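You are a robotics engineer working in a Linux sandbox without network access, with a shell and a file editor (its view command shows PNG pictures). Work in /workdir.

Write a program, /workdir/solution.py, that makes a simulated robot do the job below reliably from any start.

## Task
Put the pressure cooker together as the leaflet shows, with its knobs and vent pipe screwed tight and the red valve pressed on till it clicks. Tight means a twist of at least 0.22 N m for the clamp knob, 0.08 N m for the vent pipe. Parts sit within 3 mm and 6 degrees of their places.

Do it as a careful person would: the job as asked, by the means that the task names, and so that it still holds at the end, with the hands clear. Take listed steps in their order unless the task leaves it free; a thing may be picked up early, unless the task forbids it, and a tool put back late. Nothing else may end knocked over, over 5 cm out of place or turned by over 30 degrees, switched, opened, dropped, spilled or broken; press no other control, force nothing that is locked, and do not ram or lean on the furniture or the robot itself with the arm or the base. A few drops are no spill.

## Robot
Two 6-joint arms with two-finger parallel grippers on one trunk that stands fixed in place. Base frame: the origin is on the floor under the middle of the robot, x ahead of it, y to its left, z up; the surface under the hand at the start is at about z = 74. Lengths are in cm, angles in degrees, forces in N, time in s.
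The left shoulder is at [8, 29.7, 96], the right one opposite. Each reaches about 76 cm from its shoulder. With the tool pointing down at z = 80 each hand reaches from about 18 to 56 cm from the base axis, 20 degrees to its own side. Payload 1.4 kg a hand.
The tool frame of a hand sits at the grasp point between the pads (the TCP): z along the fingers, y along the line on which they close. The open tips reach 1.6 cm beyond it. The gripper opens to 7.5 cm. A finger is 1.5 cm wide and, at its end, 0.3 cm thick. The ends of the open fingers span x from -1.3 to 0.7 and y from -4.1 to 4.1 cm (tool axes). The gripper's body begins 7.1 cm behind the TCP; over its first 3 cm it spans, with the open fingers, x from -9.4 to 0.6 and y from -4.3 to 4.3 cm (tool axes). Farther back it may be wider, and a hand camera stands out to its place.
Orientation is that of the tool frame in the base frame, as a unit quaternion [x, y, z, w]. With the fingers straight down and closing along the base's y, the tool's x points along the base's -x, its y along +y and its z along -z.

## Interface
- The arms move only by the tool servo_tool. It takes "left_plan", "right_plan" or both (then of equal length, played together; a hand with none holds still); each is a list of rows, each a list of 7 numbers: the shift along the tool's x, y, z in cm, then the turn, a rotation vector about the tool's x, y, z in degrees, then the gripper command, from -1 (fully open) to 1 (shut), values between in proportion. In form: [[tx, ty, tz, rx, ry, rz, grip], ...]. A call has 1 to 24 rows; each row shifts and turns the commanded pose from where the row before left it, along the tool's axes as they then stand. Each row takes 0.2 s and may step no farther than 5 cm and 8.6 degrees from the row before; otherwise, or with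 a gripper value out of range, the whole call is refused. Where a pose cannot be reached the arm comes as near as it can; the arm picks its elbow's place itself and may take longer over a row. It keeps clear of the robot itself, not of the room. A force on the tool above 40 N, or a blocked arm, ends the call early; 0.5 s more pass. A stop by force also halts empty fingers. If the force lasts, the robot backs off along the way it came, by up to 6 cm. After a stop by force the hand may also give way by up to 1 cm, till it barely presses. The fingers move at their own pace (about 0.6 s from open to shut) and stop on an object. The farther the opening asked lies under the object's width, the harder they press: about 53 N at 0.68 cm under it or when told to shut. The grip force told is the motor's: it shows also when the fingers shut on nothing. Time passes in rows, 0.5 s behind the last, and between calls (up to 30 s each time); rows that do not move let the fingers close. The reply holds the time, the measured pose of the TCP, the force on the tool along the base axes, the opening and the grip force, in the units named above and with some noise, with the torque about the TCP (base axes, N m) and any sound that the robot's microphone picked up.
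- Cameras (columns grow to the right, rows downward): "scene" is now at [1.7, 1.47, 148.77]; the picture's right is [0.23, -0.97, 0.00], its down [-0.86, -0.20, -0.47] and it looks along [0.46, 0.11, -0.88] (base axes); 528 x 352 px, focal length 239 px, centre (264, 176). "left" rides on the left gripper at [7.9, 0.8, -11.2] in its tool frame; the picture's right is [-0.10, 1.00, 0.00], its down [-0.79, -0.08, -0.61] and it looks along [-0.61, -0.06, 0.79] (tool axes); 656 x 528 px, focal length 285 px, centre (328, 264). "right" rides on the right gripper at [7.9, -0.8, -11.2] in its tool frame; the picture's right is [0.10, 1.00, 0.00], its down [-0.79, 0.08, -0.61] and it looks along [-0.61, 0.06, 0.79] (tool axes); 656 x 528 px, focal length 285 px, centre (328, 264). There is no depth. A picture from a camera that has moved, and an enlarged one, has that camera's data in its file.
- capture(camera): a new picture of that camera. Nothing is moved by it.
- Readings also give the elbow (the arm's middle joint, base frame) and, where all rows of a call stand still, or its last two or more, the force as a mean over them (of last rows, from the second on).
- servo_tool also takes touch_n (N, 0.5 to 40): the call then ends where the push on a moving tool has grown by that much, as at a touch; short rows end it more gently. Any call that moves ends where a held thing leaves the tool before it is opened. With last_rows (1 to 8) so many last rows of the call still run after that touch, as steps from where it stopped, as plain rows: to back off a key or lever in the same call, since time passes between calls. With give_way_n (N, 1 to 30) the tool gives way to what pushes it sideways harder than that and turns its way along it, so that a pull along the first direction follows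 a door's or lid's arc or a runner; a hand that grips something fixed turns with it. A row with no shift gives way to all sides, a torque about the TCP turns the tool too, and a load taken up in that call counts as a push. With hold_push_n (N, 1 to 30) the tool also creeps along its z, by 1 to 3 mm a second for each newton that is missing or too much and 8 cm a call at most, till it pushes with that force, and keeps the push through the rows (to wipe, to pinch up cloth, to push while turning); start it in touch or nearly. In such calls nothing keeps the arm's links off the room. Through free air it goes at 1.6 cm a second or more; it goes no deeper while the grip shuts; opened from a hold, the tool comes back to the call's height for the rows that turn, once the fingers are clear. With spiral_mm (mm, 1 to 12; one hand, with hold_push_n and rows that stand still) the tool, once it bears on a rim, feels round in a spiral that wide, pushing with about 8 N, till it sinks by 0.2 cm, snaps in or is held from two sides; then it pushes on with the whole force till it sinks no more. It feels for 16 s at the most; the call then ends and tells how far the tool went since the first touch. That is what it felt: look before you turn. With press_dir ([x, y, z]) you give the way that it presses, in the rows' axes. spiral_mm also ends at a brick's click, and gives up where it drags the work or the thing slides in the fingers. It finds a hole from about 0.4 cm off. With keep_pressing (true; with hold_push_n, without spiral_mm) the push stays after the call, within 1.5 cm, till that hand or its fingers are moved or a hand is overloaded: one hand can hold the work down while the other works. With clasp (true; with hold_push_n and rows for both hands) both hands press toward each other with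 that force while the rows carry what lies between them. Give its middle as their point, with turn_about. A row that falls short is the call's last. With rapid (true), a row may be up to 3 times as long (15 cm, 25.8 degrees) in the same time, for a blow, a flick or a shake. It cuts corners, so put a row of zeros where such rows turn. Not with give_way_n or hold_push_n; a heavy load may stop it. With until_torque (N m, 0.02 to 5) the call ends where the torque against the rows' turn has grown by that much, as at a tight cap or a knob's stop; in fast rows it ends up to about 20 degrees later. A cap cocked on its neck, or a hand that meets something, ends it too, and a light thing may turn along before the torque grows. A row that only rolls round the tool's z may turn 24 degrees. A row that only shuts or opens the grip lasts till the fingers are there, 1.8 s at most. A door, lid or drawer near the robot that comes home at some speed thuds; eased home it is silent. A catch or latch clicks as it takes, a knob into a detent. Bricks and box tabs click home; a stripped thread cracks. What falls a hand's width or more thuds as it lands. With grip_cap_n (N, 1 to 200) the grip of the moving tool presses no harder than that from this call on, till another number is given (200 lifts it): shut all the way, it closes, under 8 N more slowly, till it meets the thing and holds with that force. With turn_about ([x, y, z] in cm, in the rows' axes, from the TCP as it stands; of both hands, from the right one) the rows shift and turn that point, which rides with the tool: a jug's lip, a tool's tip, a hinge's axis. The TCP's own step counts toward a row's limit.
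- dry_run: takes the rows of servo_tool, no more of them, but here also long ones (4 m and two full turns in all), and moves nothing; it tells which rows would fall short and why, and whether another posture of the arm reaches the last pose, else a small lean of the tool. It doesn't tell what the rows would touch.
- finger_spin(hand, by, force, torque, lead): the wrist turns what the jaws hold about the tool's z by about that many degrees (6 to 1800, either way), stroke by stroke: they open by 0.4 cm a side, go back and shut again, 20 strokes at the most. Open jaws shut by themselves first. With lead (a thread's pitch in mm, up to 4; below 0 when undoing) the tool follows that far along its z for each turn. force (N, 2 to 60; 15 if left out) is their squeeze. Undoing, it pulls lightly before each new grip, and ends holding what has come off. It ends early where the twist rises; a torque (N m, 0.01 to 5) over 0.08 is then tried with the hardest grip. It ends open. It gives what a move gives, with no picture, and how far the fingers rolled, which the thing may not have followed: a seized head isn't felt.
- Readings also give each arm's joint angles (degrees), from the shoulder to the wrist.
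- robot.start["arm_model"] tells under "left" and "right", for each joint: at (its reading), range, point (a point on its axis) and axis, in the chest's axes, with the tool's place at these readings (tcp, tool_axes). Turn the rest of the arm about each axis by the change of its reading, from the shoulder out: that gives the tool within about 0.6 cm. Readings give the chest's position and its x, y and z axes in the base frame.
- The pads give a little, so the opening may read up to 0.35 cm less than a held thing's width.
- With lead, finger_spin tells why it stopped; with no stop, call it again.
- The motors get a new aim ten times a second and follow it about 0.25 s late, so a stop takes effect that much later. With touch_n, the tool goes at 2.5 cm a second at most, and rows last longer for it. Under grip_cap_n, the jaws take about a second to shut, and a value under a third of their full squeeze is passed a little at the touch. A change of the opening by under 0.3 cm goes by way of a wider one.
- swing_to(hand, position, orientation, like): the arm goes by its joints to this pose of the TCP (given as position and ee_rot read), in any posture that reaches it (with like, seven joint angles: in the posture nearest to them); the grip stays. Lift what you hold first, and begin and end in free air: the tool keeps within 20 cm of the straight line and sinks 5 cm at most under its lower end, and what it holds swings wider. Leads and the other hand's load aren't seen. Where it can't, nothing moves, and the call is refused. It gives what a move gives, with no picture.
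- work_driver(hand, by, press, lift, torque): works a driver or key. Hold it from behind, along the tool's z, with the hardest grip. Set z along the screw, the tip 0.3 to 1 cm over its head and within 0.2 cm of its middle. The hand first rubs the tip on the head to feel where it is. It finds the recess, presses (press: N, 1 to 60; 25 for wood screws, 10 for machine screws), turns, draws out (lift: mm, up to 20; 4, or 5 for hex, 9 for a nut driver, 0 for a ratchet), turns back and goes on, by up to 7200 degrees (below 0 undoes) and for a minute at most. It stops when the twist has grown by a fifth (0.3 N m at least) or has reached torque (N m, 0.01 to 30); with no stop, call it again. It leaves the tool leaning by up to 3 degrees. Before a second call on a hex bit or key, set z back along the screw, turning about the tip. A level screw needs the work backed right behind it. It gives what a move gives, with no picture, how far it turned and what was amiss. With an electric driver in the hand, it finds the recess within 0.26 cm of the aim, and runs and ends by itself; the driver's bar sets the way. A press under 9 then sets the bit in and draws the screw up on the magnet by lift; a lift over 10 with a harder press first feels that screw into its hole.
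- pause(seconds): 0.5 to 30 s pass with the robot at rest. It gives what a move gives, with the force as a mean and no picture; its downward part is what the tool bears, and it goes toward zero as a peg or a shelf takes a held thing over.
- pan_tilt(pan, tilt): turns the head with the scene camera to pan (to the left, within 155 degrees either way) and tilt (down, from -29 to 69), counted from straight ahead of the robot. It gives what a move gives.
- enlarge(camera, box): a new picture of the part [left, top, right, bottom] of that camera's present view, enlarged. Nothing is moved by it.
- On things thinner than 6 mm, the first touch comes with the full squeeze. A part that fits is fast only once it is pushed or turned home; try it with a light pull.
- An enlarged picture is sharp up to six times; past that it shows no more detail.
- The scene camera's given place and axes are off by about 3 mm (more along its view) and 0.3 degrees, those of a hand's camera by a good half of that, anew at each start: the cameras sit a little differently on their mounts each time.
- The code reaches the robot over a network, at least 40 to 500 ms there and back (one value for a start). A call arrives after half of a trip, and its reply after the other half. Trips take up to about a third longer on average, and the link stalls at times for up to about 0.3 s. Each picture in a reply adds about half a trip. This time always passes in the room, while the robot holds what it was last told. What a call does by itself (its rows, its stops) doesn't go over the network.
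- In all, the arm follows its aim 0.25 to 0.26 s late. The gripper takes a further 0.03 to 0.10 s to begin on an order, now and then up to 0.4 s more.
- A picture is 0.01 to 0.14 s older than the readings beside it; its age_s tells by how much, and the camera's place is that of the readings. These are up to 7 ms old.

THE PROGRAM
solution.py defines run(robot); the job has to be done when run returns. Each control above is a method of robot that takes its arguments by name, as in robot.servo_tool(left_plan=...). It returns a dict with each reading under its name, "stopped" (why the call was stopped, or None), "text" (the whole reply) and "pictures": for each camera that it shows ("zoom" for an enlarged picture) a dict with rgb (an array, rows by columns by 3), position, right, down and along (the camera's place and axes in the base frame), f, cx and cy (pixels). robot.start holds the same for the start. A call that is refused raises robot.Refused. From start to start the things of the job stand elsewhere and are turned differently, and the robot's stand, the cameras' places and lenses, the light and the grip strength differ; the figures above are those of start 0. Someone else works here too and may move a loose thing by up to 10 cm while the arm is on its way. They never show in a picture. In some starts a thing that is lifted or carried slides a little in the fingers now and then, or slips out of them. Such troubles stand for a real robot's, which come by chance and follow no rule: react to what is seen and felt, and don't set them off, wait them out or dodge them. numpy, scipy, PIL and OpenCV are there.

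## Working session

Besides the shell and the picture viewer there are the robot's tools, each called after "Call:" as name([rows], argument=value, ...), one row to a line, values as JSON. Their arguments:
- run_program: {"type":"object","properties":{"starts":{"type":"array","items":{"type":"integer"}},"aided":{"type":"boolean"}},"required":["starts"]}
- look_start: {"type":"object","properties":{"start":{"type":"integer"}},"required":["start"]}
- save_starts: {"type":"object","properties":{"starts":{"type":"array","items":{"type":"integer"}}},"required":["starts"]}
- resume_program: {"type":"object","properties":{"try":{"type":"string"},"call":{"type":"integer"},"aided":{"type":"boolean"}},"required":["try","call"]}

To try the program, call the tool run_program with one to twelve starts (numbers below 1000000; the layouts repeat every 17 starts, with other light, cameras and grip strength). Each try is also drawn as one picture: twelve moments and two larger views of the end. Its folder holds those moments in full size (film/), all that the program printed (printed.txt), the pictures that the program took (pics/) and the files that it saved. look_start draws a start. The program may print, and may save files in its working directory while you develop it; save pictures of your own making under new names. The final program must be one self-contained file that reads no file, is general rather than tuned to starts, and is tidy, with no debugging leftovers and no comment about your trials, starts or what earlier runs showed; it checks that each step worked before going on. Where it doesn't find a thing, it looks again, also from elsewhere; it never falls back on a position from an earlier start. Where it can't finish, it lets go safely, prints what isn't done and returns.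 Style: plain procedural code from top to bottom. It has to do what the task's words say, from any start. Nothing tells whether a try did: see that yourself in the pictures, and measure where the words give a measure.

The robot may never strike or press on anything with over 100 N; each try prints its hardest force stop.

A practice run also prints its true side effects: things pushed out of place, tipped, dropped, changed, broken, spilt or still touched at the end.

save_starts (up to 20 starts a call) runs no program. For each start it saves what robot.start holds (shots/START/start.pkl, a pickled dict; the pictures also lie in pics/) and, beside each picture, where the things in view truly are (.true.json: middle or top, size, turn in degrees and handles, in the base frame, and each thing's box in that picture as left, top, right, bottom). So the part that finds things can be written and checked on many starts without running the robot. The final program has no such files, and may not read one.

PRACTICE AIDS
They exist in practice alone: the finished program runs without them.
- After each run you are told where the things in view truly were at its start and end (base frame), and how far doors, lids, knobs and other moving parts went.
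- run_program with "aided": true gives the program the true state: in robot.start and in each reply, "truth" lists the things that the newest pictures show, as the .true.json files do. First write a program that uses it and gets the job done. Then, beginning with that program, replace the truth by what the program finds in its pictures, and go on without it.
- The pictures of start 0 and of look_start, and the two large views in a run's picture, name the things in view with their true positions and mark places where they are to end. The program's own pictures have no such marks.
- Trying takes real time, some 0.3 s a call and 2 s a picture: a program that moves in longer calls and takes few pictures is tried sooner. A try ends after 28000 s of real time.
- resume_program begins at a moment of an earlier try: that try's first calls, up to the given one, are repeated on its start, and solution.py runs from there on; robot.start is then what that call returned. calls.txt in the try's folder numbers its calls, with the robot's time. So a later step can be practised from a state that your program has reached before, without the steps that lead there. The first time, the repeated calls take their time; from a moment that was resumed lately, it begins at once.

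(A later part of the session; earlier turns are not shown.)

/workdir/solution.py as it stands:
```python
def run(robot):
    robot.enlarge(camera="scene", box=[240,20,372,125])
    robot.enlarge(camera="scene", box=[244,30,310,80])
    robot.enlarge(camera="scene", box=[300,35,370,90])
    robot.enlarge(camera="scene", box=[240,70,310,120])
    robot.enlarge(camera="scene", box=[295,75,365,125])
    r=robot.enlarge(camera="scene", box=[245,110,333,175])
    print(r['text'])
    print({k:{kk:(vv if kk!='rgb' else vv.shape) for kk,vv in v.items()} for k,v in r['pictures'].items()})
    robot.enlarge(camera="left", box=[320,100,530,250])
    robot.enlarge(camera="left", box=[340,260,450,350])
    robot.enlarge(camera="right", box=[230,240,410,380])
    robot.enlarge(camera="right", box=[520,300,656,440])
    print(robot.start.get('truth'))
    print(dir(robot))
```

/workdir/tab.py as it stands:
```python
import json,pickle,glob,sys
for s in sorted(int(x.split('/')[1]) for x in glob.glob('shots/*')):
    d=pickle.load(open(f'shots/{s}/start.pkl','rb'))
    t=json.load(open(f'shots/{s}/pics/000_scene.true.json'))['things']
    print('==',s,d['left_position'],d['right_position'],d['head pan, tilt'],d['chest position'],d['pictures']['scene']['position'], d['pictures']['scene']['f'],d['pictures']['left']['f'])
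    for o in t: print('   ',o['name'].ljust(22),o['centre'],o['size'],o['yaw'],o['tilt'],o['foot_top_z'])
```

```bash
cd /workdir; ls -R runs/003_start0; cat runs/003_start0/calls.txt; cat > mont.py <<'E'
import sys
from PIL import Image, ImageDraw
def mont(files,out,cols=2,scale=1.0,label=True):
    ims=[Image.open(f).convert('RGB') for f in files]
    if scale!=1: ims=[i.resize((int(i.width*scale),int(i.height*scale)),Image.LANCZOS) for i in ims]
    w=max(i.width for i in ims);h=max(i.height for i in ims)
    rows=(len(ims)+cols-1)//cols
    M=Image.new('RGB',(w*cols,h*rows))
    for k,i in enumerate(ims):
        M.paste(i,((k%cols)*w,(k//cols)*h))
        if label: ImageDraw.Draw(M).text(((k%cols)*w+3,(k//cols)*h+3),files[k].replace('runs/','').replace('pics/','')[-36:],fill=(255,255,0))
    M.save(out)
if __name__=='__main__':
    mont(sys.argv[4:],sys.argv[1],int(sys.argv[2]),float(sys.argv[3]))
E
python3 mont.py /tmp/m.png 2 1.5 $(ls runs/003_start0/pics/*zoom*.png | sed -n 2,5p)
```

```text
runs/003_start0:
calls.txt
film
film.png
pics
printed.txt
solution.py

runs/003_start0/film:
00_0s.png
01_0s.png
02_0s.png
03_0s.png
04_0s.png
05_0s.png
06_3s.png
07_3s.png
08_3s.png
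09_3s.png
10_3s.png
11_3s.png

runs/003_start0/pics:
000_left.json
000_left.png
000_right.json
000_right.png
000_scene.json
000_scene.png
001_zoom.json
001_zoom.png
002_zoom.json
002_zoom.png
003_zoom.json
003_zoom.png
004_zoom.json
004_zoom.png
005_zoom.json
005_zoom.png
006_zoom.json
006_zoom.png
007_zoom.json
007_zoom.png
008_zoom.json
008_zoom.png
009_zoom.json
009_zoom.png
010_zoom.json
010_zoom.png
1 0.2 s enlarge
2 0.6 s enlarge
3 0.8 s enlarge
4 1.1 s enlarge
5 1.4 s enlarge
6 1.6 s enlarge
7 1.9 s enlarge
8 2.2 s enlarge
9 2.5 s enlarge
10 2.8 s enlarge
```

View /tmp/m.png

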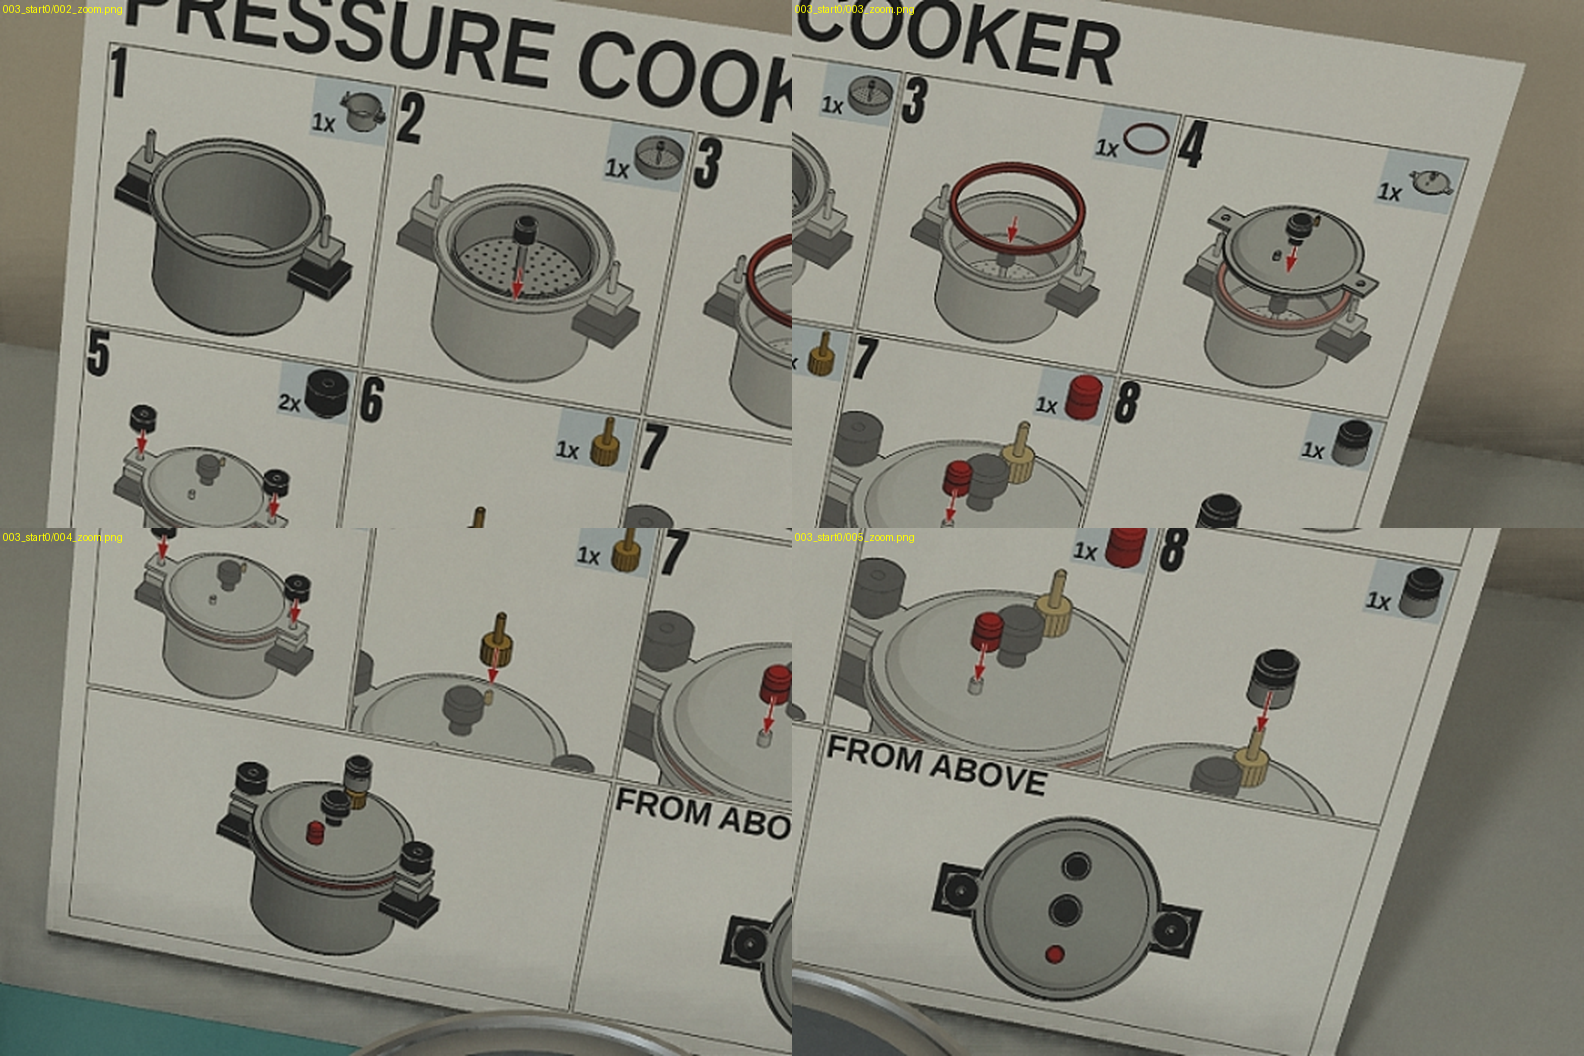

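```bash
cd /workdir; python3 mont.py /tmp/m.png 2 1.2 $(ls runs/003_start0/pics/*zoom*.png | sed -n 7,10p)
```

```text
(no output)
```

View /tmp/m.png

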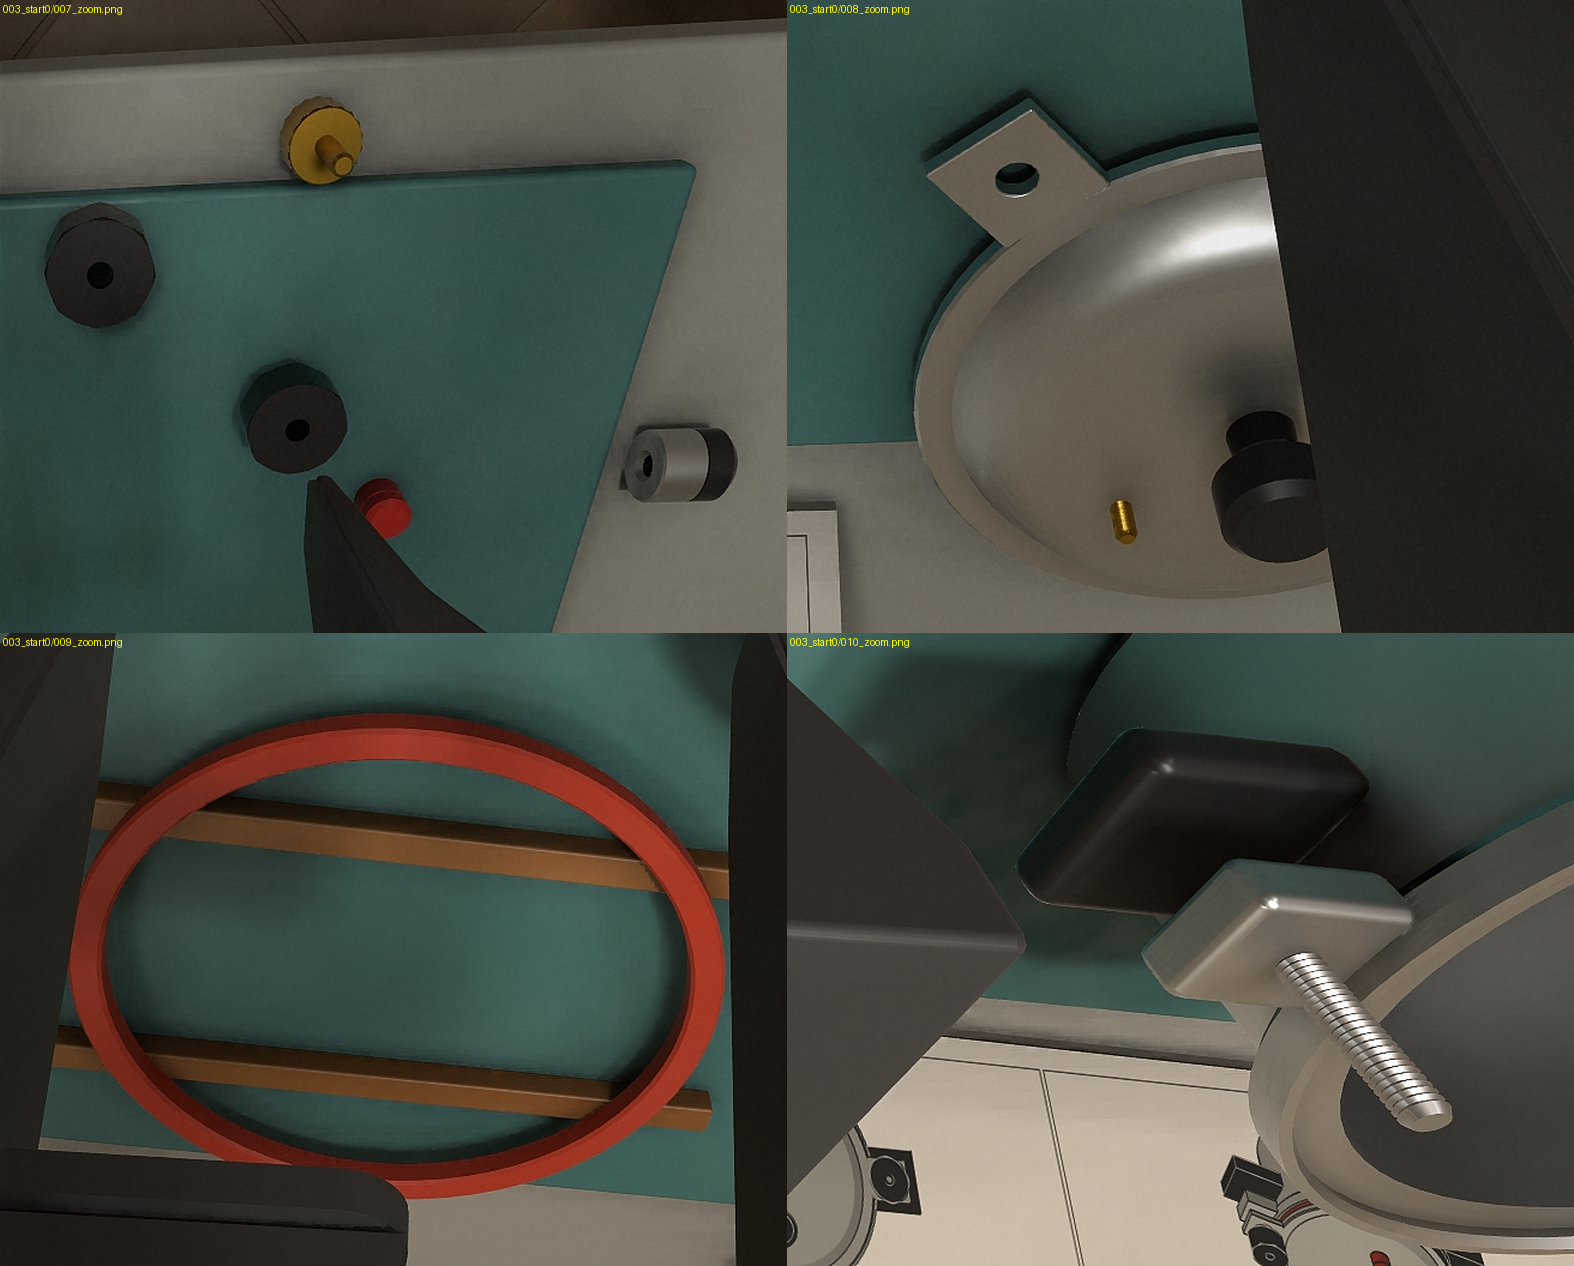

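View /workdir/runs/003_start0/film.png

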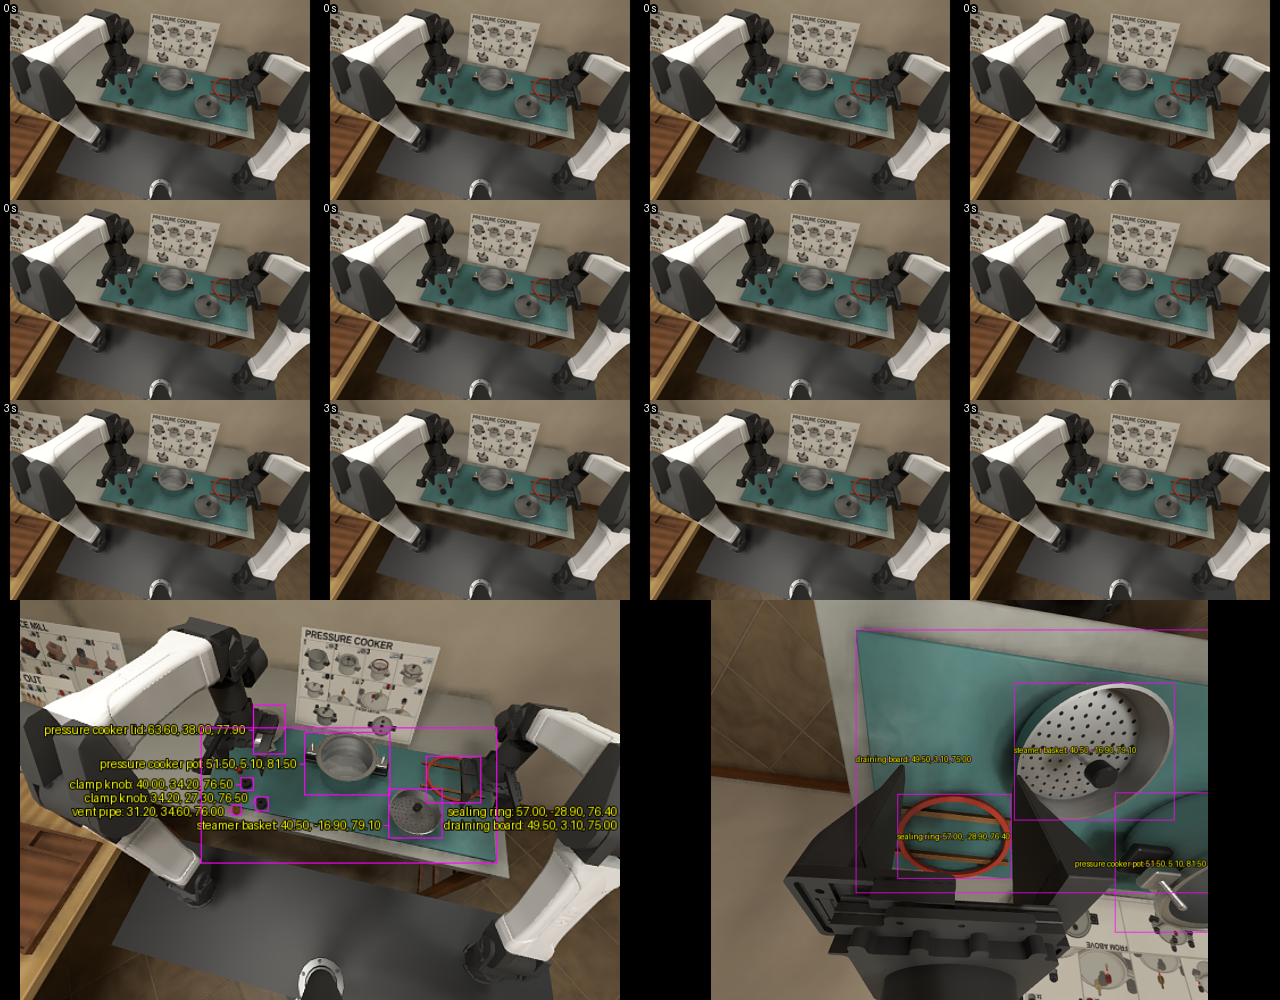

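```bash
cd /workdir; mkdir -p src; cat > src/kin0.py <<'E'
import numpy as np
from scipy.spatial.transform import Rotation as Rot
J=[0,1,3,4,5,6]
def rv(v): return Rot.from_rotvec(np.asarray(v,float)).as_matrix()
class Arm:
    def __init__(s,start,h):
        m=start['arm_model'][h]; c=np.array(start['chest position'])
        s.at=np.array(m['at'])[J]; s.rng=np.array(m['range'])[J]
        s.pt=np.array(m['point'])[J]+c; s.ax=np.array(m['axis'])[J]
        s.ax/=np.linalg.norm(s.ax,axis=1)[:,None]
        s.tcp=np.array(m['tcp'])+c; s.R0=Rot.from_matrix(np.array(m['tool_axes']).T).as_matrix()
    def fk(s,q,jac=False):
        R=np.eye(3);t=np.zeros(3);A=[];P=[]
        for i in range(6):
            A.append(R@s.ax[i]);P.append(R@s.pt[i]+t)
            Ri=rv(s.ax[i]*np.radians(q[i]-s.at[i]))
            t=t+R@(s.pt[i]-Ri@s.pt[i]);R=R@Ri
        p=R@s.tcp+t
        if jac:
            A=np.array(A);P=np.array(P)
            return p,R@s.R0,np.vstack([np.cross(A,p-P).T,A.T]),P,A
        return p,R@s.R0
    def ik(s,p,R,q0=None):
        q=np.array(s.at if q0 is None else q0,float)
        for it in range(60):
            pp,RR,Jc,_,_=s.fk(q,True)
            e=np.r_[p-pp,20*Rot.from_matrix(R@RR.T).as_rotvec()]
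            if np.linalg.norm(e)<1e-3: break
            Jc[3:]*=20
            dq=np.degrees(np.linalg.solve(Jc.T@Jc+1*np.eye(6),Jc.T@e))
            dq*=min(1,20/np.abs(dq).max())
            q=np.clip(q+dq,s.rng[:,0],s.rng[:,1])
        return q,np.linalg.norm(e)
def tool(yaw,tilt):
    D=np.array([[-1.,0,0],[0,1,0],[0,0,-1]])
    return rv([0,0,np.radians(yaw)])@rv([0,-np.radians(tilt),0])@D
E
cat > /tmp/t.py <<'E'
import sys; sys.path.insert(0,'/workdir/src')
from kin0 import *
import pickle
d=pickle.load(open('/workdir/shots/0/start.pkl','rb'))
a=Arm(d,'left')
d2=pickle.load(open('/workdir/shots/8/start.pkl','rb'))
print(a.fk(np.array(d2['left_joint angles'])[J]),d2['left_position'])
for z in (76,80,88,92):
  for tilt in (-45,-30,0,15,30,45,60,75,90):
    out=[]
    for yaw in (0,30,45,60,90):
        ok=[]
        q=None
        for r in np.arange(14,80,1.):
            q,e=a.ik(np.array([6+r,30,z]),tool(yaw,tilt),[0,30,90,60,90,0])
            if e<0.05 and q[2]<168: ok.append(r)
        out.append((ok[0],ok[-1]) if ok else None)
    print(z,tilt,[tuple(map(int,o)) if o else None for o in out])
print(a.ik(np.array([6+47,30,80]),tool(0,0)))
print(a.ik(np.array([6+48,30,80]),tool(0,0)))
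E
python3 /tmp/t.py
```

```text
(array([ 23.15855186,  49.08851422, 101.02898885]), array([[-0.99998099, -0.00520524, -0.00330432],
       [-0.00523371,  0.99994876,  0.00866547],
       [ 0.00325905,  0.0086826 , -0.99995699]])) [23.19, 49.11, 101.04]
76 -45 [(14, 28), (14, 30), (14, 33), (14, 37), (14, 49)]
76 -30 [(14, 35), (14, 37), (14, 40), (14, 43), (14, 51)]
76 0 [(14, 49), (14, 49), (14, 50), (14, 51), (14, 53)]
76 15 [(15, 55), (15, 55), (15, 54), (14, 54), (14, 53)]
76 30 [(22, 61), (20, 60), (19, 59), (16, 57), (14, 52)]
76 45 [(28, 67), (25, 65), (21, 63), (15, 60), (23, 51)]
76 60 [(32, 72), (29, 69), (23, 66), (17, 62), (46, 48)]
76 75 [(46, 74), (40, 72), (19, 69), (25, 64), None]
76 90 [(58, 75), (55, 72), (52, 69), (47, 65), None]
80 -45 [(14, 26), (14, 28), (14, 31), (14, 36), (14, 49)]
80 -30 [(14, 34), (14, 36), (14, 38), (14, 42), (14, 51)]
80 0 [(14, 48), (14, 49), (14, 49), (14, 50), (14, 52)]
80 15 [(14, 54), (14, 54), (14, 54), (14, 53), (14, 52)]
80 30 [(20, 61), (18, 60), (16, 58), (14, 57), (14, 52)]
80 45 [(27, 67), (24, 65), (20, 63), (14, 59), (23, 51)]
80 60 [(33, 72), (29, 69), (22, 66), (17, 62), (46, 47)]
80 75 [(42, 75), (35, 72), (19, 69), (25, 65), None]
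80 90 [(56, 76), (53, 73), (50, 70), (45, 66), None]
88 -45 [(14, 20), (14, 22), (14, 25), (14, 30), (14, 47)]
88 -30 [(14, 29), (14, 31), (14, 34), (14, 38), (14, 49)]
88 0 [(14, 46), (14, 46), (14, 47), (14, 48), (14, 50)]
88 15 [(14, 53), (14, 52), (14, 52), (14, 51), (14, 50)]
88 30 [(14, 59), (14, 58), (14, 57), (14, 55), (14, 49)]
88 45 [(14, 66), (14, 64), (14, 61), (14, 58), (23, 47)]
88 60 [(30, 71), (14, 69), (14, 66), (17, 61), None]
88 75 [(36, 75), (16, 73), (19, 69), (25, 64), None]
88 90 [(50, 77), (46, 74), (43, 71), (38, 67), None]
92 -45 [(14, 14), (14, 16), (14, 19), (14, 25), (14, 44)]
92 -30 [(14, 23), (14, 26), (14, 29), (14, 34), (14, 47)]
92 0 [(14, 44), (14, 44), (14, 45), (14, 46), (14, 48)]
92 15 [(14, 51), (14, 51), (14, 50), (14, 50), (14, 48)]
92 30 [(14, 58), (14, 57), (14, 55), (14, 53), (14, 47)]
92 45 [(14, 65), (14, 62), (14, 60), (14, 56), (23, 44)]
92 60 [(17, 70), (14, 68), (14, 65), (17, 60), None]
92 75 [(34, 75), (16, 72), (19, 69), (25, 64), None]
92 90 [(43, 77), (39, 74), (35, 71), (36, 67), None]
(array([-1.77385199e-02,  6.68912005e+01,  4.21481863e+01,  7.09460774e+01,
        9.00009954e+01, -1.59879877e-02]), np.float64(0.00023989068401272676))
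(array([-1.75216086e-02,  7.24679178e+01,  3.10945375e+01,  7.64219454e+01,
        9.00009954e+01, -1.57710701e-02]), np.float64(0.0007269372776087449))
```

```bash
cd /workdir
cat > src/exp_base.py <<'E'
import time, pickle
np.set_printoptions(precision=2,suppress=True,linewidth=160)
def meas(r,h): return np.array(r[h+'_position']),Rot.from_quat(r[h+'_ee_rot']).as_matrix()
def rows_to(p0,R0,p1,R1,g,step=3,ang=7):
    w=Rot.from_matrix(R0.T@R1).as_rotvec()
    n=max(1,int(np.ceil(max(np.linalg.norm(p1-p0)/step,np.degrees(np.linalg.norm(w))/ang))))
    rows=[];R=R0
    for i in range(n):
        rows.append([*map(float,R.T@(p1-p0)/n),*map(float,np.degrees(w)/n),float(g)]);R=R@rv(w/n)
    return rows
E
cat src/kin0.py src/exp_base.py > solution.py; cat >> solution.py <<'E'
def run(robot):
    r=robot.start
    h='left'
    t=time.time()
    p,R=meas(r,h)
    def show(r,tag):
        p,R=meas(r,h); print(tag,r['time_s'],p,np.degrees(Rot.from_matrix(R@tool(0,0).T).as_rotvec()),r[h+'_wrist_force'],r[h+'_wrist_torque'],r[h+'_joint angles'],r['stopped'],list(r['pictures']),round(time.time()-t,1))
    show(r,'s')
    r=robot.servo_tool(left_plan=[[0,0,0,0,0,0,-1]]*2); show(r,'zero'); print(r['text'])
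    r=robot.servo_tool(left_plan=[[0,0,0,0,0,0,-1]]*2); show(r,'zero')
    r=robot.servo_tool(left_plan=[[-3,0,0,0,0,0,-1]]*4); show(r,'+12x')
    r=robot.servo_tool(left_plan=[[0,0,0,0,0,0,-1]]*2); show(r,'zero')
    r=robot.servo_tool(left_plan=[[0,0,0,0,0,0,-1]]*2); show(r,'zero')
    for i in range(6):
        r=robot.servo_tool(left_plan=[[0,0.1,0,0,0,0,-1]]); show(r,'+.1y')
    for i in range(6):
        r=robot.servo_tool(left_plan=[[0,-0.1,0,0,0,0,-1]]); show(r,'-.1y')
    for i in range(6):
        r=robot.servo_tool(left_plan=[[0,0,0.2,0,0,0,-1]]); show(r,'-.2z')
    for i in range(6):
        r=robot.servo_tool(left_plan=[[0,0,-0.2,0,0,0,-1]]); show(r,'+.2z')
    for i in range(6):
        r=robot.servo_tool(left_plan=[[-0.2,0,0,0,0,0,-1]]); show(r,'+.2x')
    for i in range(6):
        r=robot.servo_tool(left_plan=[[0.2,0,0,0,0,0,-1]]); show(r,'-.2x')
    r=robot.servo_tool(left_plan=[[3,0,0,0,0,0,-1]]*4); show(r,'-12x')
    r=robot.pause(seconds=3); show(r,'pause'); print(r['text'])
    r=robot.capture(camera='left'); print(r['text'],time.time()-t)
    r=robot.dry_run(left_plan=[[-40,0,0,0,0,0,-1]]); print(r['text'], r.keys())
E
```

```text
(no output)
```

Call:
run_program(starts=[4], aided=true)

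```text
start 4: the program ran to its end; ended at 40 s after 45 calls; force stops 0; side effects: none; picture: runs/004_start4/film.png
truly, at the start (base frame, cm): pressure cooker pot middle [51.5, 5.1, 81.5], turned -90.0 degrees; steamer basket middle [40.5, -16.9, 79.1], turned -90.0 degrees; sealing ring middle [57.0, -28.9, 76.4], turned -90.0 degrees; pressure cooker lid middle [56.0, 33.6, 77.9], turned -90.0 degrees; pressure weight middle [30.7, 20.6, 75.4], turned -55.0 degrees; clamp knob middle [35.8, 43.3, 76.5], turned -54.0 degrees; clamp knob middle [33.3, 37.7, 76.5], turned -52.0 degrees; vent pipe middle [31.0, 30.3, 76.0], turned -118.0 degrees; safety valve middle [30.1, 1.2, 75.0], turned -110.0 degrees; draining board middle [49.5, 3.1, 75.0], turned -90.0 degrees
truly, at the end (base frame, cm): pressure cooker pot middle [51.5, 5.1, 81.5], turned -90.0 degrees; steamer basket middle [40.5, -16.9, 79.1], turned -90.0 degrees; sealing ring middle [57.0, -28.9, 76.4], turned -90.0 degrees; pressure cooker lid middle [56.0, 33.6, 77.9], turned -90.0 degrees; pressure weight middle [30.7, 20.6, 75.4], turned -55.0 degrees; clamp knob middle [35.8, 43.3, 76.5], turned -54.0 degrees; clamp knob middle [33.3, 37.7, 76.5], turned -52.0 degrees; vent pipe middle [31.0, 30.3, 76.0], turned -118.0 degrees; safety valve middle [30.1, 1.2, 75.0], turned -110.0 degrees; draining board middle [49.5, 3.1, 75.0], turned -90.0 degrees
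.3  100.94] [-0.46 -0.23 -0.11] [-1.5, 0.1, -0.8] [0.0, 0.0, 0.01] [22.5, 25.5, 0.0, 66.5, 87.7, 89.6, 22.3] None [] 28.5
+.2x 29.6 [ 37.08  15.33 100.98] [-0.46 -0.34 -0.11] [-2.0, 0.3, -0.6] [0.01, -0.02, 0.01] [22.3, 25.9, 0.0, 65.8, 87.8, 89.6, 22.2] None [] 29.3
-.2x 30.5 [ 36.96  15.39 100.9 ] [-0.46 -0.11 -0.23] [1.5, -0.3, 0.3] [0.04, 0.01, 0.05] [22.3, 25.7, 0.0, 66.2, 87.8, 89.6, 22.2] None [] 30.1
-.2x 31.3 [ 36.88  15.26 100.91] [-0.46 -0.11 -0.34] [1.3, -0.3, -0.4] [0.04, 0.01, 0.01] [22.5, 25.7, 0.0, 66.2, 87.8, 89.6, 22.2] None [] 30.8
-.2x 32.2 [ 36.58  15.32 100.98] [-0.46  0.   -0.34] [2.3, -1.6, 0.5] [0.03, -0.01, -0.01] [22.7, 25.1, 0.0, 67.0, 87.8, 89.6, 22.2] None [] 31.6
-.2x 33.0 [ 36.3   15.37 101.03] [-0.34  0.11 -0.46] [0.6, -1.1, 1.1] [0.0, 0.05, -0.01] [22.8, 24.5, 0.0, 67.7, 87.7, 89.6, 22.3] None [] 32.3
-.2x 33.9 [ 36.21  15.4  101.07] [-0.34  0.11 -0.46] [1.6, -0.9, 0.8] [0.02, 0.05, -0.03] [22.7, 24.2, 0.0, 68.1, 87.7, 89.6, 22.3] None [] 33.6
-.2x 34.7 [ 36.01  15.49 100.97] [-0.34  0.11 -0.46] [1.4, -1.1, 1.0] [0.01, 0.0, 0.0] [22.8, 23.7, 0.0, 69.1, 87.2, 89.6, 22.3] None [] 34.3
-12x 36.1 [ 23.81  15.71 101.09] [-0.46  0.11 -0.46] [1.2, -1.0, 1.8] [0.02, 0.03, -0.05] [32.5, -1.6, 0.0, 99.2, 82.2, 89.5, 32.0] None [] 35.2
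pause 39.7 [ 23.72  15.71 101.06] [-0.46  0.23 -0.46] [1.0, -0.1, 0.7] [0.0, 0.0, -0.01] [32.6, -1.6, 0.0, 99.3, 82.2, 89.5, 32.1] None [] 37.0
time_s: 39.7
left_position: [23.72, 15.71, 101.06]
left_ee_rot: [0.004, 1.0, -0.004, -0.002]
left_wrist_force: [1.0, -0.1, 0.7]
left_mean force: [0.86, -0.31, 0.54]
left_wrist_torque: [0.0, 0.0, -0.01]
left_finger_gap: 7.5
left_grasp_force: 0.0
left_joint angles: [32.6, -1.6, 0.0, 99.3, 82.2, 89.5, 32.1]
left_elbow: [7.09, 29.31, 122.4]
right_position: [26.73, -5.54, 101.25]
right_ee_rot: [-0.003, 1.0, 0.004, 0.0]
right_wrist_force: [0.3, -0.7, -0.2]
right_mean force: [-0.1, 0.06, -0.04]
right_wrist_torque: [0.02, 0.02, -0.01]
right_finger_gap: 7.5
right_grasp_force: 0.0
right_joint angles: [44.1, 17.7, 0.0, 76.7, 85.2, 89.6, 43.8]
right_elbow: [13.2, -23.0, 121.11]
chest position: [0.0, 0.01, 96.0]
chest axes: [[1.0, 0.0, 0.0], [0.0, 1.0, 0.0], [0.0, 0.0, 1.0]]
head pan, tilt: [2.8, 56.8]
taken 38.702171087265015
left hand would fall short: row 1 (row 1: joint 4 at its end (1 is at the shoulder); short by 26.1 cm and 0.0 degrees; no clear posture reaches the last pose from here) dict_keys(['stopped', 'text', 'left hand would fall short', 'truth', 'pictures'])
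```

```bash
cd /workdir; cat $(ls -d runs/* | tail -1)/printed.txt
```

```text
s 0.0 [ 29.62  15.27 101.22] [-0.34  0.11 -0.34] [-0.7, -0.2, -0.1] [-0.01, -0.05, 0.0] [27.5, 10.0, 0.0, 86.4, 83.5, 89.6, 27.3] None ['scene', 'right', 'left'] 0.0
zero 1.0 [ 29.61  15.26 101.22] [-0.34  0.11 -0.34] [-0.4, 0.4, 0.8] [-0.01, 0.0, 0.01] [27.5, 10.0, 0.0, 86.4, 83.5, 89.6, 27.3] None [] 0.9
time_s: 1.0
left_position: [29.61, 15.26, 101.22]
left_ee_rot: [0.003, 1.0, -0.003, -0.001]
left_wrist_force: [-0.4, 0.4, 0.8]
left_mean force: [0.0, 0.1, -0.18]
left_wrist_torque: [-0.01, 0.0, 0.01]
left_finger_gap: 7.5
left_grasp_force: 0.0
left_joint angles: [27.5, 10.0, 0.0, 86.4, 83.5, 89.6, 27.3]
left_elbow: [11.79, 27.0, 121.99]
right_position: [26.73, -5.54, 101.24]
right_ee_rot: [-0.003, 1.0, 0.004, 0.0]
right_wrist_force: [-0.4, 0.2, -0.5]
right_mean force: [-0.27, 0.24, 0.08]
right_wrist_torque: [0.0, 0.02, -0.01]
right_finger_gap: 7.5
right_grasp_force: 0.1
right_joint angles: [44.1, 17.7, 0.0, 76.7, 85.2, 89.6, 43.8]
right_elbow: [13.2, -23.0, 121.11]
left joints allow a turn about the tool's z of: [150.0, -90.0]
chest position: [0.0, 0.01, 96.0]
chest axes: [[1.0, 0.0, 0.0], [0.0, 1.0, 0.0], [0.0, 0.0, 1.0]]
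head pan, tilt: [2.8, 56.8]
zero 2.0 [ 29.61  15.26 101.22] [-0.34  0.11 -0.34] [-0.3, 0.0, -0.4] [0.01, 0.0, -0.02] [27.5, 10.0, 0.0, 86.4, 83.5, 89.6, 27.3] None [] 1.8
+12x 3.3 [ 36.23  15.15 101.24] [-0.46 -0.23 -0.11] [-1.6, 0.6, -0.5] [0.0, -0.01, 0.0] [23.0, 24.3, 0.0, 67.5, 87.9, 89.6, 23.0] None [] 2.9
zero 4.3 [ 36.24  15.15 101.25] [-0.46 -0.23 -0.11] [-1.6, 0.2, -0.3] [-0.02, -0.01, 0.02] [23.0, 24.3, 0.0, 67.4, 87.9, 89.6, 23.0] None [] 3.7
zero 5.3 [ 36.24  15.15 101.25] [-0.46 -0.23 -0.11] [-1.2, -0.3, -1.0] [-0.04, -0.05, 0.01] [23.0, 24.3, 0.0, 67.4, 87.9, 89.6, 23.0] None [] 4.6
+.1y 6.1 [ 36.14  15.27 101.15] [-0.46  0.11 -0.11] [0.6, -0.6, 0.2] [-0.05, 0.0, 0.01] [22.9, 24.2, 0.0, 67.9, 87.8, 89.6, 22.9] None [] 5.8
+.1y 6.9 [ 36.03  15.49 101.07] [-0.34  0.34 -0.11] [0.9, -0.2, 1.2] [0.01, 0.0, 0.02] [22.7, 23.9, 0.0, 68.6, 87.7, 89.6, 22.6] None [] 6.5
+.1y 7.7 [ 35.98  15.56 101.1 ] [-0.34  0.34 -0.11] [1.2, -1.2, 0.9] [0.03, 0.07, -0.01] [22.6, 23.7, 0.0, 68.7, 87.7, 89.6, 22.5] None [] 7.3
+.1y 8.5 [ 35.99  15.68 101.01] [-0.34  0.34 -0.11] [2.3, -1.2, 0.7] [0.01, -0.02, 0.01] [22.5, 23.6, 0.0, 69.1, 87.5, 89.6, 22.4] None [] 8.0
+.1y 9.3 [ 35.94  15.77 100.96] [-0.34  0.34 -0.11] [1.2, -1.3, 1.3] [0.02, 0.03, 0.03] [22.4, 23.4, 0.0, 69.5, 87.3, 89.6, 22.3] None [] 8.7
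+.1y 10.2 [ 35.98  15.84 100.89] [-0.23  0.34 -0.11] [2.0, 0.0, 0.0] [-0.01, 0.02, 0.01] [22.2, 23.4, 0.0, 69.7, 87.1, 89.6, 22.2] None [] 9.4
-.1y 11.0 [ 35.96  15.79 100.9 ] [-0.23  0.46 -0.23] [-0.1, 0.1, -1.3] [0.02, -0.01, 0.0] [22.3, 23.4, 0.0, 69.6, 87.2, 89.6, 22.2] None [] 10.2
-.1y 11.8 [ 35.98  15.79 100.91] [-0.34  0.23 -0.23] [-0.8, -0.8, -0.6] [0.02, 0.01, 0.01] [22.3, 23.4, 0.0, 69.6, 87.2, 89.6, 22.2] None [] 11.4
-.1y 12.6 [ 35.96  15.73 100.91] [-0.34  0.23 -0.34] [0.6, -0.2, -0.5] [0.02, 0.01, -0.01] [22.4, 23.4, 0.0, 69.6, 87.2, 89.6, 22.2] None [] 12.1
-.1y 13.4 [ 36.01  15.61 101.03] [-0.46  0.   -0.46] [-1.8, 0.7, -1.2] [0.01, -0.01, 0.03] [22.6, 23.5, 0.0, 69.2, 87.2, 89.6, 22.2] None [] 12.8
-.1y 14.2 [ 36.01  15.48 101.07] [-0.46 -0.11 -0.46] [-0.1, 0.4, -0.5] [-0.04, -0.01, -0.01] [22.8, 23.5, 0.0, 69.0, 87.2, 89.6, 22.3] None [] 13.6
-.1y 15.0 [ 36.05  15.38 101.08] [-0.46 -0.11 -0.57] [0.5, -0.2, 0.1] [0.05, -0.01, 0.03] [22.9, 23.6, 0.0, 68.9, 87.2, 89.6, 22.4] None [] 14.3
-.2z 15.8 [ 35.99  15.41 100.89] [-0.34  0.11 -0.34] [1.0, -0.2, 0.3] [0.04, -0.01, -0.03] [22.9, 23.6, 0.0, 69.4, 87.0, 89.6, 22.4] None [] 15.1
-.2z 16.7 [ 35.96  15.4  100.69] [-0.34  0.23 -0.34] [1.1, -0.3, 1.6] [0.02, 0.03, -0.04] [22.9, 23.6, 0.0, 69.9, 86.6, 89.6, 22.5] None [] 15.8
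-.2z 17.5 [ 36.06  15.4  100.47] [-0.34  0.23 -0.34] [0.6, -0.7, 0.8] [0.04, 0.01, 0.01] [22.8, 23.6, 0.0, 70.3, 86.1, 89.6, 22.5] None [] 17.1
-.2z 18.3 [ 36.05  15.39 100.21] [-0.34  0.23 -0.34] [1.2, -1.1, 1.4] [0.04, 0.0, -0.03] [22.9, 23.6, 0.0, 71.0, 85.5, 89.6, 22.5] None [] 17.8
-.2z 19.1 [ 36.02  15.37 100.1 ] [-0.34  0.34 -0.34] [1.5, -0.3, 0.3] [0.05, 0.03, -0.05] [22.9, 23.6, 0.0, 71.3, 85.3, 89.6, 22.5] None [] 18.6
-.2z 19.9 [35.92 15.31 99.77] [-0.34  0.34 -0.46] [2.1, 1.3, 0.5] [0.01, 0.02, -0.04] [23.0, 23.3, 0.0, 72.4, 84.5, 89.6, 22.6] None [] 19.3
+.2z 20.7 [35.98 15.3  99.88] [-0.34  0.23 -0.34] [0.0, 0.3, -0.8] [-0.01, 0.0, -0.04] [23.0, 23.4, 0.0, 72.1, 84.6, 89.6, 22.6] None [] 20.1
+.2z 21.5 [ 36.04  15.34 100.08] [-0.46  0.11 -0.34] [-1.2, 0.0, -0.5] [0.0, 0.01, -0.01] [22.9, 23.4, 0.0, 71.6, 85.0, 89.6, 22.6] None [] 20.8
+.2z 22.3 [ 36.05  15.28 100.39] [-0.46 -0.11 -0.34] [-1.4, 0.0, -0.8] [-0.02, -0.02, -0.03] [23.0, 23.4, 0.0, 70.8, 85.5, 89.6, 22.6] None [] 21.5
+.2z 23.1 [ 36.06  15.33 100.55] [-0.46 -0.11 -0.34] [-1.9, 1.3, -0.9] [-0.01, -0.03, 0.02] [22.9, 23.5, 0.0, 70.4, 85.9, 89.6, 22.5] None [] 22.8
+.2z 23.9 [ 36.02  15.34 100.63] [-0.46  0.   -0.34] [-1.1, 0.0, -0.1] [0.01, -0.02, 0.02] [22.9, 23.4, 0.0, 70.2, 86.2, 89.6, 22.6] None [] 23.5
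+.2z 24.7 [ 35.97  15.31 101.  ] [-0.46 -0.11 -0.34] [-0.6, 1.1, -0.6] [0.0, 0.0, 0.03] [23.0, 23.5, 0.0, 69.2, 87.0, 89.6, 22.6] None [] 24.2
+.2x 25.6 [ 36.2   15.34 101.02] [-0.34 -0.23 -0.34] [1.3, -1.3, 0.4] [0.0, 0.03, 0.05] [22.8, 24.0, 0.0, 68.5, 87.2, 89.7, 22.5] None [] 25.0
+.2x 26.4 [ 36.37  15.36 100.98] [-0.46 -0.23 -0.23] [-1.9, 1.0, -0.4] [0.05, 0.05, 0.02] [22.7, 24.3, 0.0, 68.2, 87.2, 89.6, 22.5] None [] 25.7
+.2x 27.2 [ 36.65  15.31 101.  ] [-0.46 -0.34 -0.23] [-1.8, 1.2, -1.5] [0.0, -0.03, -0.01] [22.6, 24.9, 0.0, 67.1, 87.5, 89.6, 22.5] None [] 26.5
+.2x 28.0 [ 36.78  15.25 101.02] [-0.46 -0.34 -0.23] [-1.1, 1.1, -1.1] [0.0, -0.01, 0.02] [22.6, 25.3, 0.0, 66.6, 87.7, 89.6, 22.5] None [] 27.2
+.2x 28.8 [ 36.86  15.3  100.94] [-0.46 -0.23 -0.11] [-1.5, 0.1, -0.8] [0.0, 0.0, 0.01] [22.5, 25.5, 0.0, 66.5, 87.7, 89.6, 22.3] None [] 28.5
+.2x 29.6 [ 37.08  15.33 100.98] [-0.46 -0.34 -0.11] [-2.0, 0.3, -0.6] [0.01, -0.02, 0.01] [22.3, 25.9, 0.0, 65.8, 87.8, 89.6, 22.2] None [] 29.3
-.2x 30.5 [ 36.96  15.39 100.9 ] [-0.46 -0.11 -0.23] [1.5, -0.3, 0.3] [0.04, 0.01, 0.05] [22.3, 25.7, 0.0, 66.2, 87.8, 89.6, 22.2] None [] 30.1
-.2x 31.3 [ 36.88  15.26 100.91] [-0.46 -0.11 -0.34] [1.3, -0.3, -0.4] [0.04, 0.01, 0.01] [22.5, 25.7, 0.0, 66.2, 87.8, 89.6, 22.2] None [] 30.8
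-.2x 32.2 [ 36.58  15.32 100.98] [-0.46  0.   -0.34] [2.3, -1.6, 0.5] [0.03, -0.01, -0.01] [22.7, 25.1, 0.0, 67.0, 87.8, 89.6, 22.2] None [] 31.6
-.2x 33.0 [ 36.3   15.37 101.03] [-0.34  0.11 -0.46] [0.6, -1.1, 1.1] [0.0, 0.05, -0.01] [22.8, 24.5, 0.0, 67.7, 87.7, 89.6, 22.3] None [] 32.3
-.2x 33.9 [ 36.21  15.4  101.07] [-0.34  0.11 -0.46] [1.6, -0.9, 0.8] [0.02, 0.05, -0.03] [22.7, 24.2, 0.0, 68.1, 87.7, 89.6, 22.3] None [] 33.6
-.2x 34.7 [ 36.01  15.49 100.97] [-0.34  0.11 -0.46] [1.4, -1.1, 1.0] [0.01, 0.0, 0.0] [22.8, 23.7, 0.0, 69.1, 87.2, 89.6, 22.3] None [] 34.3
-12x 36.1 [ 23.81  15.71 101.09] [-0.46  0.11 -0.46] [1.2, -1.0, 1.8] [0.02, 0.03, -0.05] [32.5, -1.6, 0.0, 99.2, 82.2, 89.5, 32.0] None [] 35.2
pause 39.7 [ 23.72  15.71 101.06] [-0.46  0.23 -0.46] [1.0, -0.1, 0.7] [0.0, 0.0, -0.01] [32.6, -1.6, 0.0, 99.3, 82.2, 89.5, 32.1] None [] 37.0
time_s: 39.7
left_position: [23.72, 15.71, 101.06]
left_ee_rot: [0.004, 1.0, -0.004, -0.002]
left_wrist_force: [1.0, -0.1, 0.7]
left_mean force: [0.86, -0.31, 0.54]
left_wrist_torque: [0.0, 0.0, -0.01]
left_finger_gap: 7.5
left_grasp_force: 0.0
left_joint angles: [32.6, -1.6, 0.0, 99.3, 82.2, 89.5, 32.1]
left_elbow: [7.09, 29.31, 122.4]
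right_position: [26.73, -5.54, 101.25]
right_ee_rot: [-0.003, 1.0, 0.004, 0.0]
right_wrist_force: [0.3, -0.7, -0.2]
right_mean force: [-0.1, 0.06, -0.04]
right_wrist_torque: [0.02, 0.02, -0.01]
right_finger_gap: 7.5
right_grasp_force: 0.0
right_joint angles: [44.1, 17.7, 0.0, 76.7, 85.2, 89.6, 43.8]
right_elbow: [13.2, -23.0, 121.11]
chest position: [0.0, 0.01, 96.0]
chest axes: [[1.0, 0.0, 0.0], [0.0, 1.0, 0.0], [0.0, 0.0, 1.0]]
head pan, tilt: [2.8, 56.8]
taken 38.702171087265015
left hand would fall short: row 1 (row 1: joint 4 at its end (1 is at the shoulder); short by 26.1 cm and 0.0 degrees; no clear posture reaches the last pose from here) dict_keys(['stopped', 'text', 'left hand would fall short', 'truth', 'pictures'])
```

```bash
cd /workdir; cat > /tmp/t.py <<'E'
import sys; sys.path.insert(0,'/workdir/src')
from kin0 import *
import pickle,json
from scipy.optimize import least_squares
np.set_printoptions(precision=2,suppress=True,linewidth=160)
for s in range(17):
    d=pickle.load(open(f'/workdir/shots/{s}/start.pkl','rb'))
    for cam in ('left','scene'):
        P=d['pictures'][cam]; t=json.load(open(f'/workdir/shots/{s}/pics/000_{cam}.true.json'))['things']
        Rm=np.array([P['right'],P['down'],P['along']])
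        out=[]
        for o in t:
            if 'box' in o and max(o['size'])<5:
                c=Rm@(np.array(o['centre'])-P['position']); u=np.array([P['cx'],P['cy']])+P['f']*c[:2]/c[2]
                b=o['box']; out.append(np.round(np.array([(b[0]+b[2])/2,(b[1]+b[3])/2])-u,1))
        print(s,cam,*out)
E
python3 /tmp/t.py; python3 mont.py /tmp/m.png 3 1 shots/{6,10,11,12,7,13}/pics/000_left.png
```

```text
0 left [-10.9   8.5] [-5.1  4.7] [-2.9  1.8] [-4.9  2.5] [-8.   4.2]
0 scene [ 0.7 -0.2] [ 0.6 -0.7] [1.1 0.8]
1 left [-8.9 -4.3] [-8.4 -1.4] [-12.3  -0.9] [-8.9 -8.2] [-10.9  -0.3]
1 scene [-0.3 -0.7] [ 0.9 -0.7] [-1.  -1.2] [-0.2  1. ]
2 left [11.7 -6.7] [17.8 -7.4] [ 7.6 -0.5] [ 6.6 -2.1] [6.8 1.3]
2 scene [ 0.8 -0.5] [-0.  -1.6] [-0.  -1.7] [1.5 0.2] [ 0.9 -0.8]
3 left [-3.3  1.2] [-2.1 -1.3] [-0.2 -7.4] [ -1.3 -10.2] [-3.1  3.7]
3 scene [1.5 0. ] [ 0.9 -1. ] [ 0.5 -0. ]
4 left [-5.9  5.5] [-17.1  18.6] [-13.1  16.5] [-12.9   9.9] [-8.1 -6.8]
4 scene [0.9 1.6] [-0.1  1.2] [0.2 0.6] [1.4 2.1]
5 left [-5.6  7.9] [-8.   4.9] [-7.1  7.4] [-12.6   3.6] [-8.1  5.4]
5 scene [ 1.2 -0.5] [ 1.7 -1.1] [ 1.  -0.5] [3.5 1.1] [ 1.8 -0.2]
6 left [-0.4 -2.8] [ 2.7 -2.7] [ 2.  -6.4] [ 0.4 -4.7] [ 0.3 -2.7]
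6 scene [-2.2 -0.1] [-2.9 -0.6] [-2.7  0.4] [-1.4  1.1] [-1.9 -0.1]
7 left [-4.9 11.1] [-6.3 17.1] [ 1.3 14.4] [-5.7 13.5] [-7.1 18.7]
7 scene [-0.7  1.1] [-0.5  0.8] [-0.5  1.9]
8 left [-20.4  -7.6] [-12.2  -2.2] [-20.7  -4. ] [-15.5 -10.2] [-16.1  -5.2]
8 scene [1.9 0.2] [ 1.9 -0.7] [ 1.8 -0.1] [2.4 1. ]
9 left [ -1.7 -20.7] [  2.  -27.7] [  3.  -25.8] [  2.3 -36.6] [ -6.1 -15.5]
9 scene [-0.2 -1. ] [-1.  -1.2] [ 0.3 -0.1] [ 0.  -0.3]
10 left [-3.3 11. ] [-7.6 12.6] [-3.9  7.5] [-4.6  3.8] [-7.5 -4.8]
10 scene [-0.1 -2.3] [-0.6 -2.4] [-0.1 -2.4] [ 1.  -0.9] [-0.1 -1.5]
11 left [  5.1 -10.5] [ 8.3 -6.6] [ 8.1 -4.1] [  9.6 -15.2] [ 8.6 -9.2]
11 scene [ 1.5 -0.1] [2.4 0.4] [ 1.  -0.2] [1.4 0.9]
12 left [11.2 -7. ] [ 4.7 -2.7] [4.9 0.4] [10.8 -1.4] [  3.  -12.6]
12 scene [-1.1 -0. ] [-1.7 -1. ] [-1.7 -0.9] [-0.9 -1. ]
13 left [-2.2  1.2] [-2.7  1.9] [-2.3  3.2] [-7.5  0.3] [-1.6  0.2]
13 scene [-0.7  0.5] [-0.2  0.1] [ 0.7 -0.1]
14 left [-0.2 -1.8] [0.7 0.7] [ 0.4 -0.4] [-4.1 -3.3] [ 0.5 -2.7]
14 scene [-0.9  0. ] [-1.4 -0.8] [0.  0.4]
15 left [-4.8  3. ] [-4.7  3.3] [-4.   2.2] [-8.9 -0.6] [-6.   3.4]
15 scene [-0.4 -1.1] [-1.3 -0.9] [-0.6 -0.8] [0.5 0.6] [-0.6 -1. ]
16 left [-5.7 -4.5] [-2.   0.4] [-3.3 -8.3] [-4.4 -4.6]
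16 scene [ 1.8 -0.4] [ 1.  -0.9] [ 0.9 -0.8] [2.6 0.4] [ 1.9 -0.2]
```

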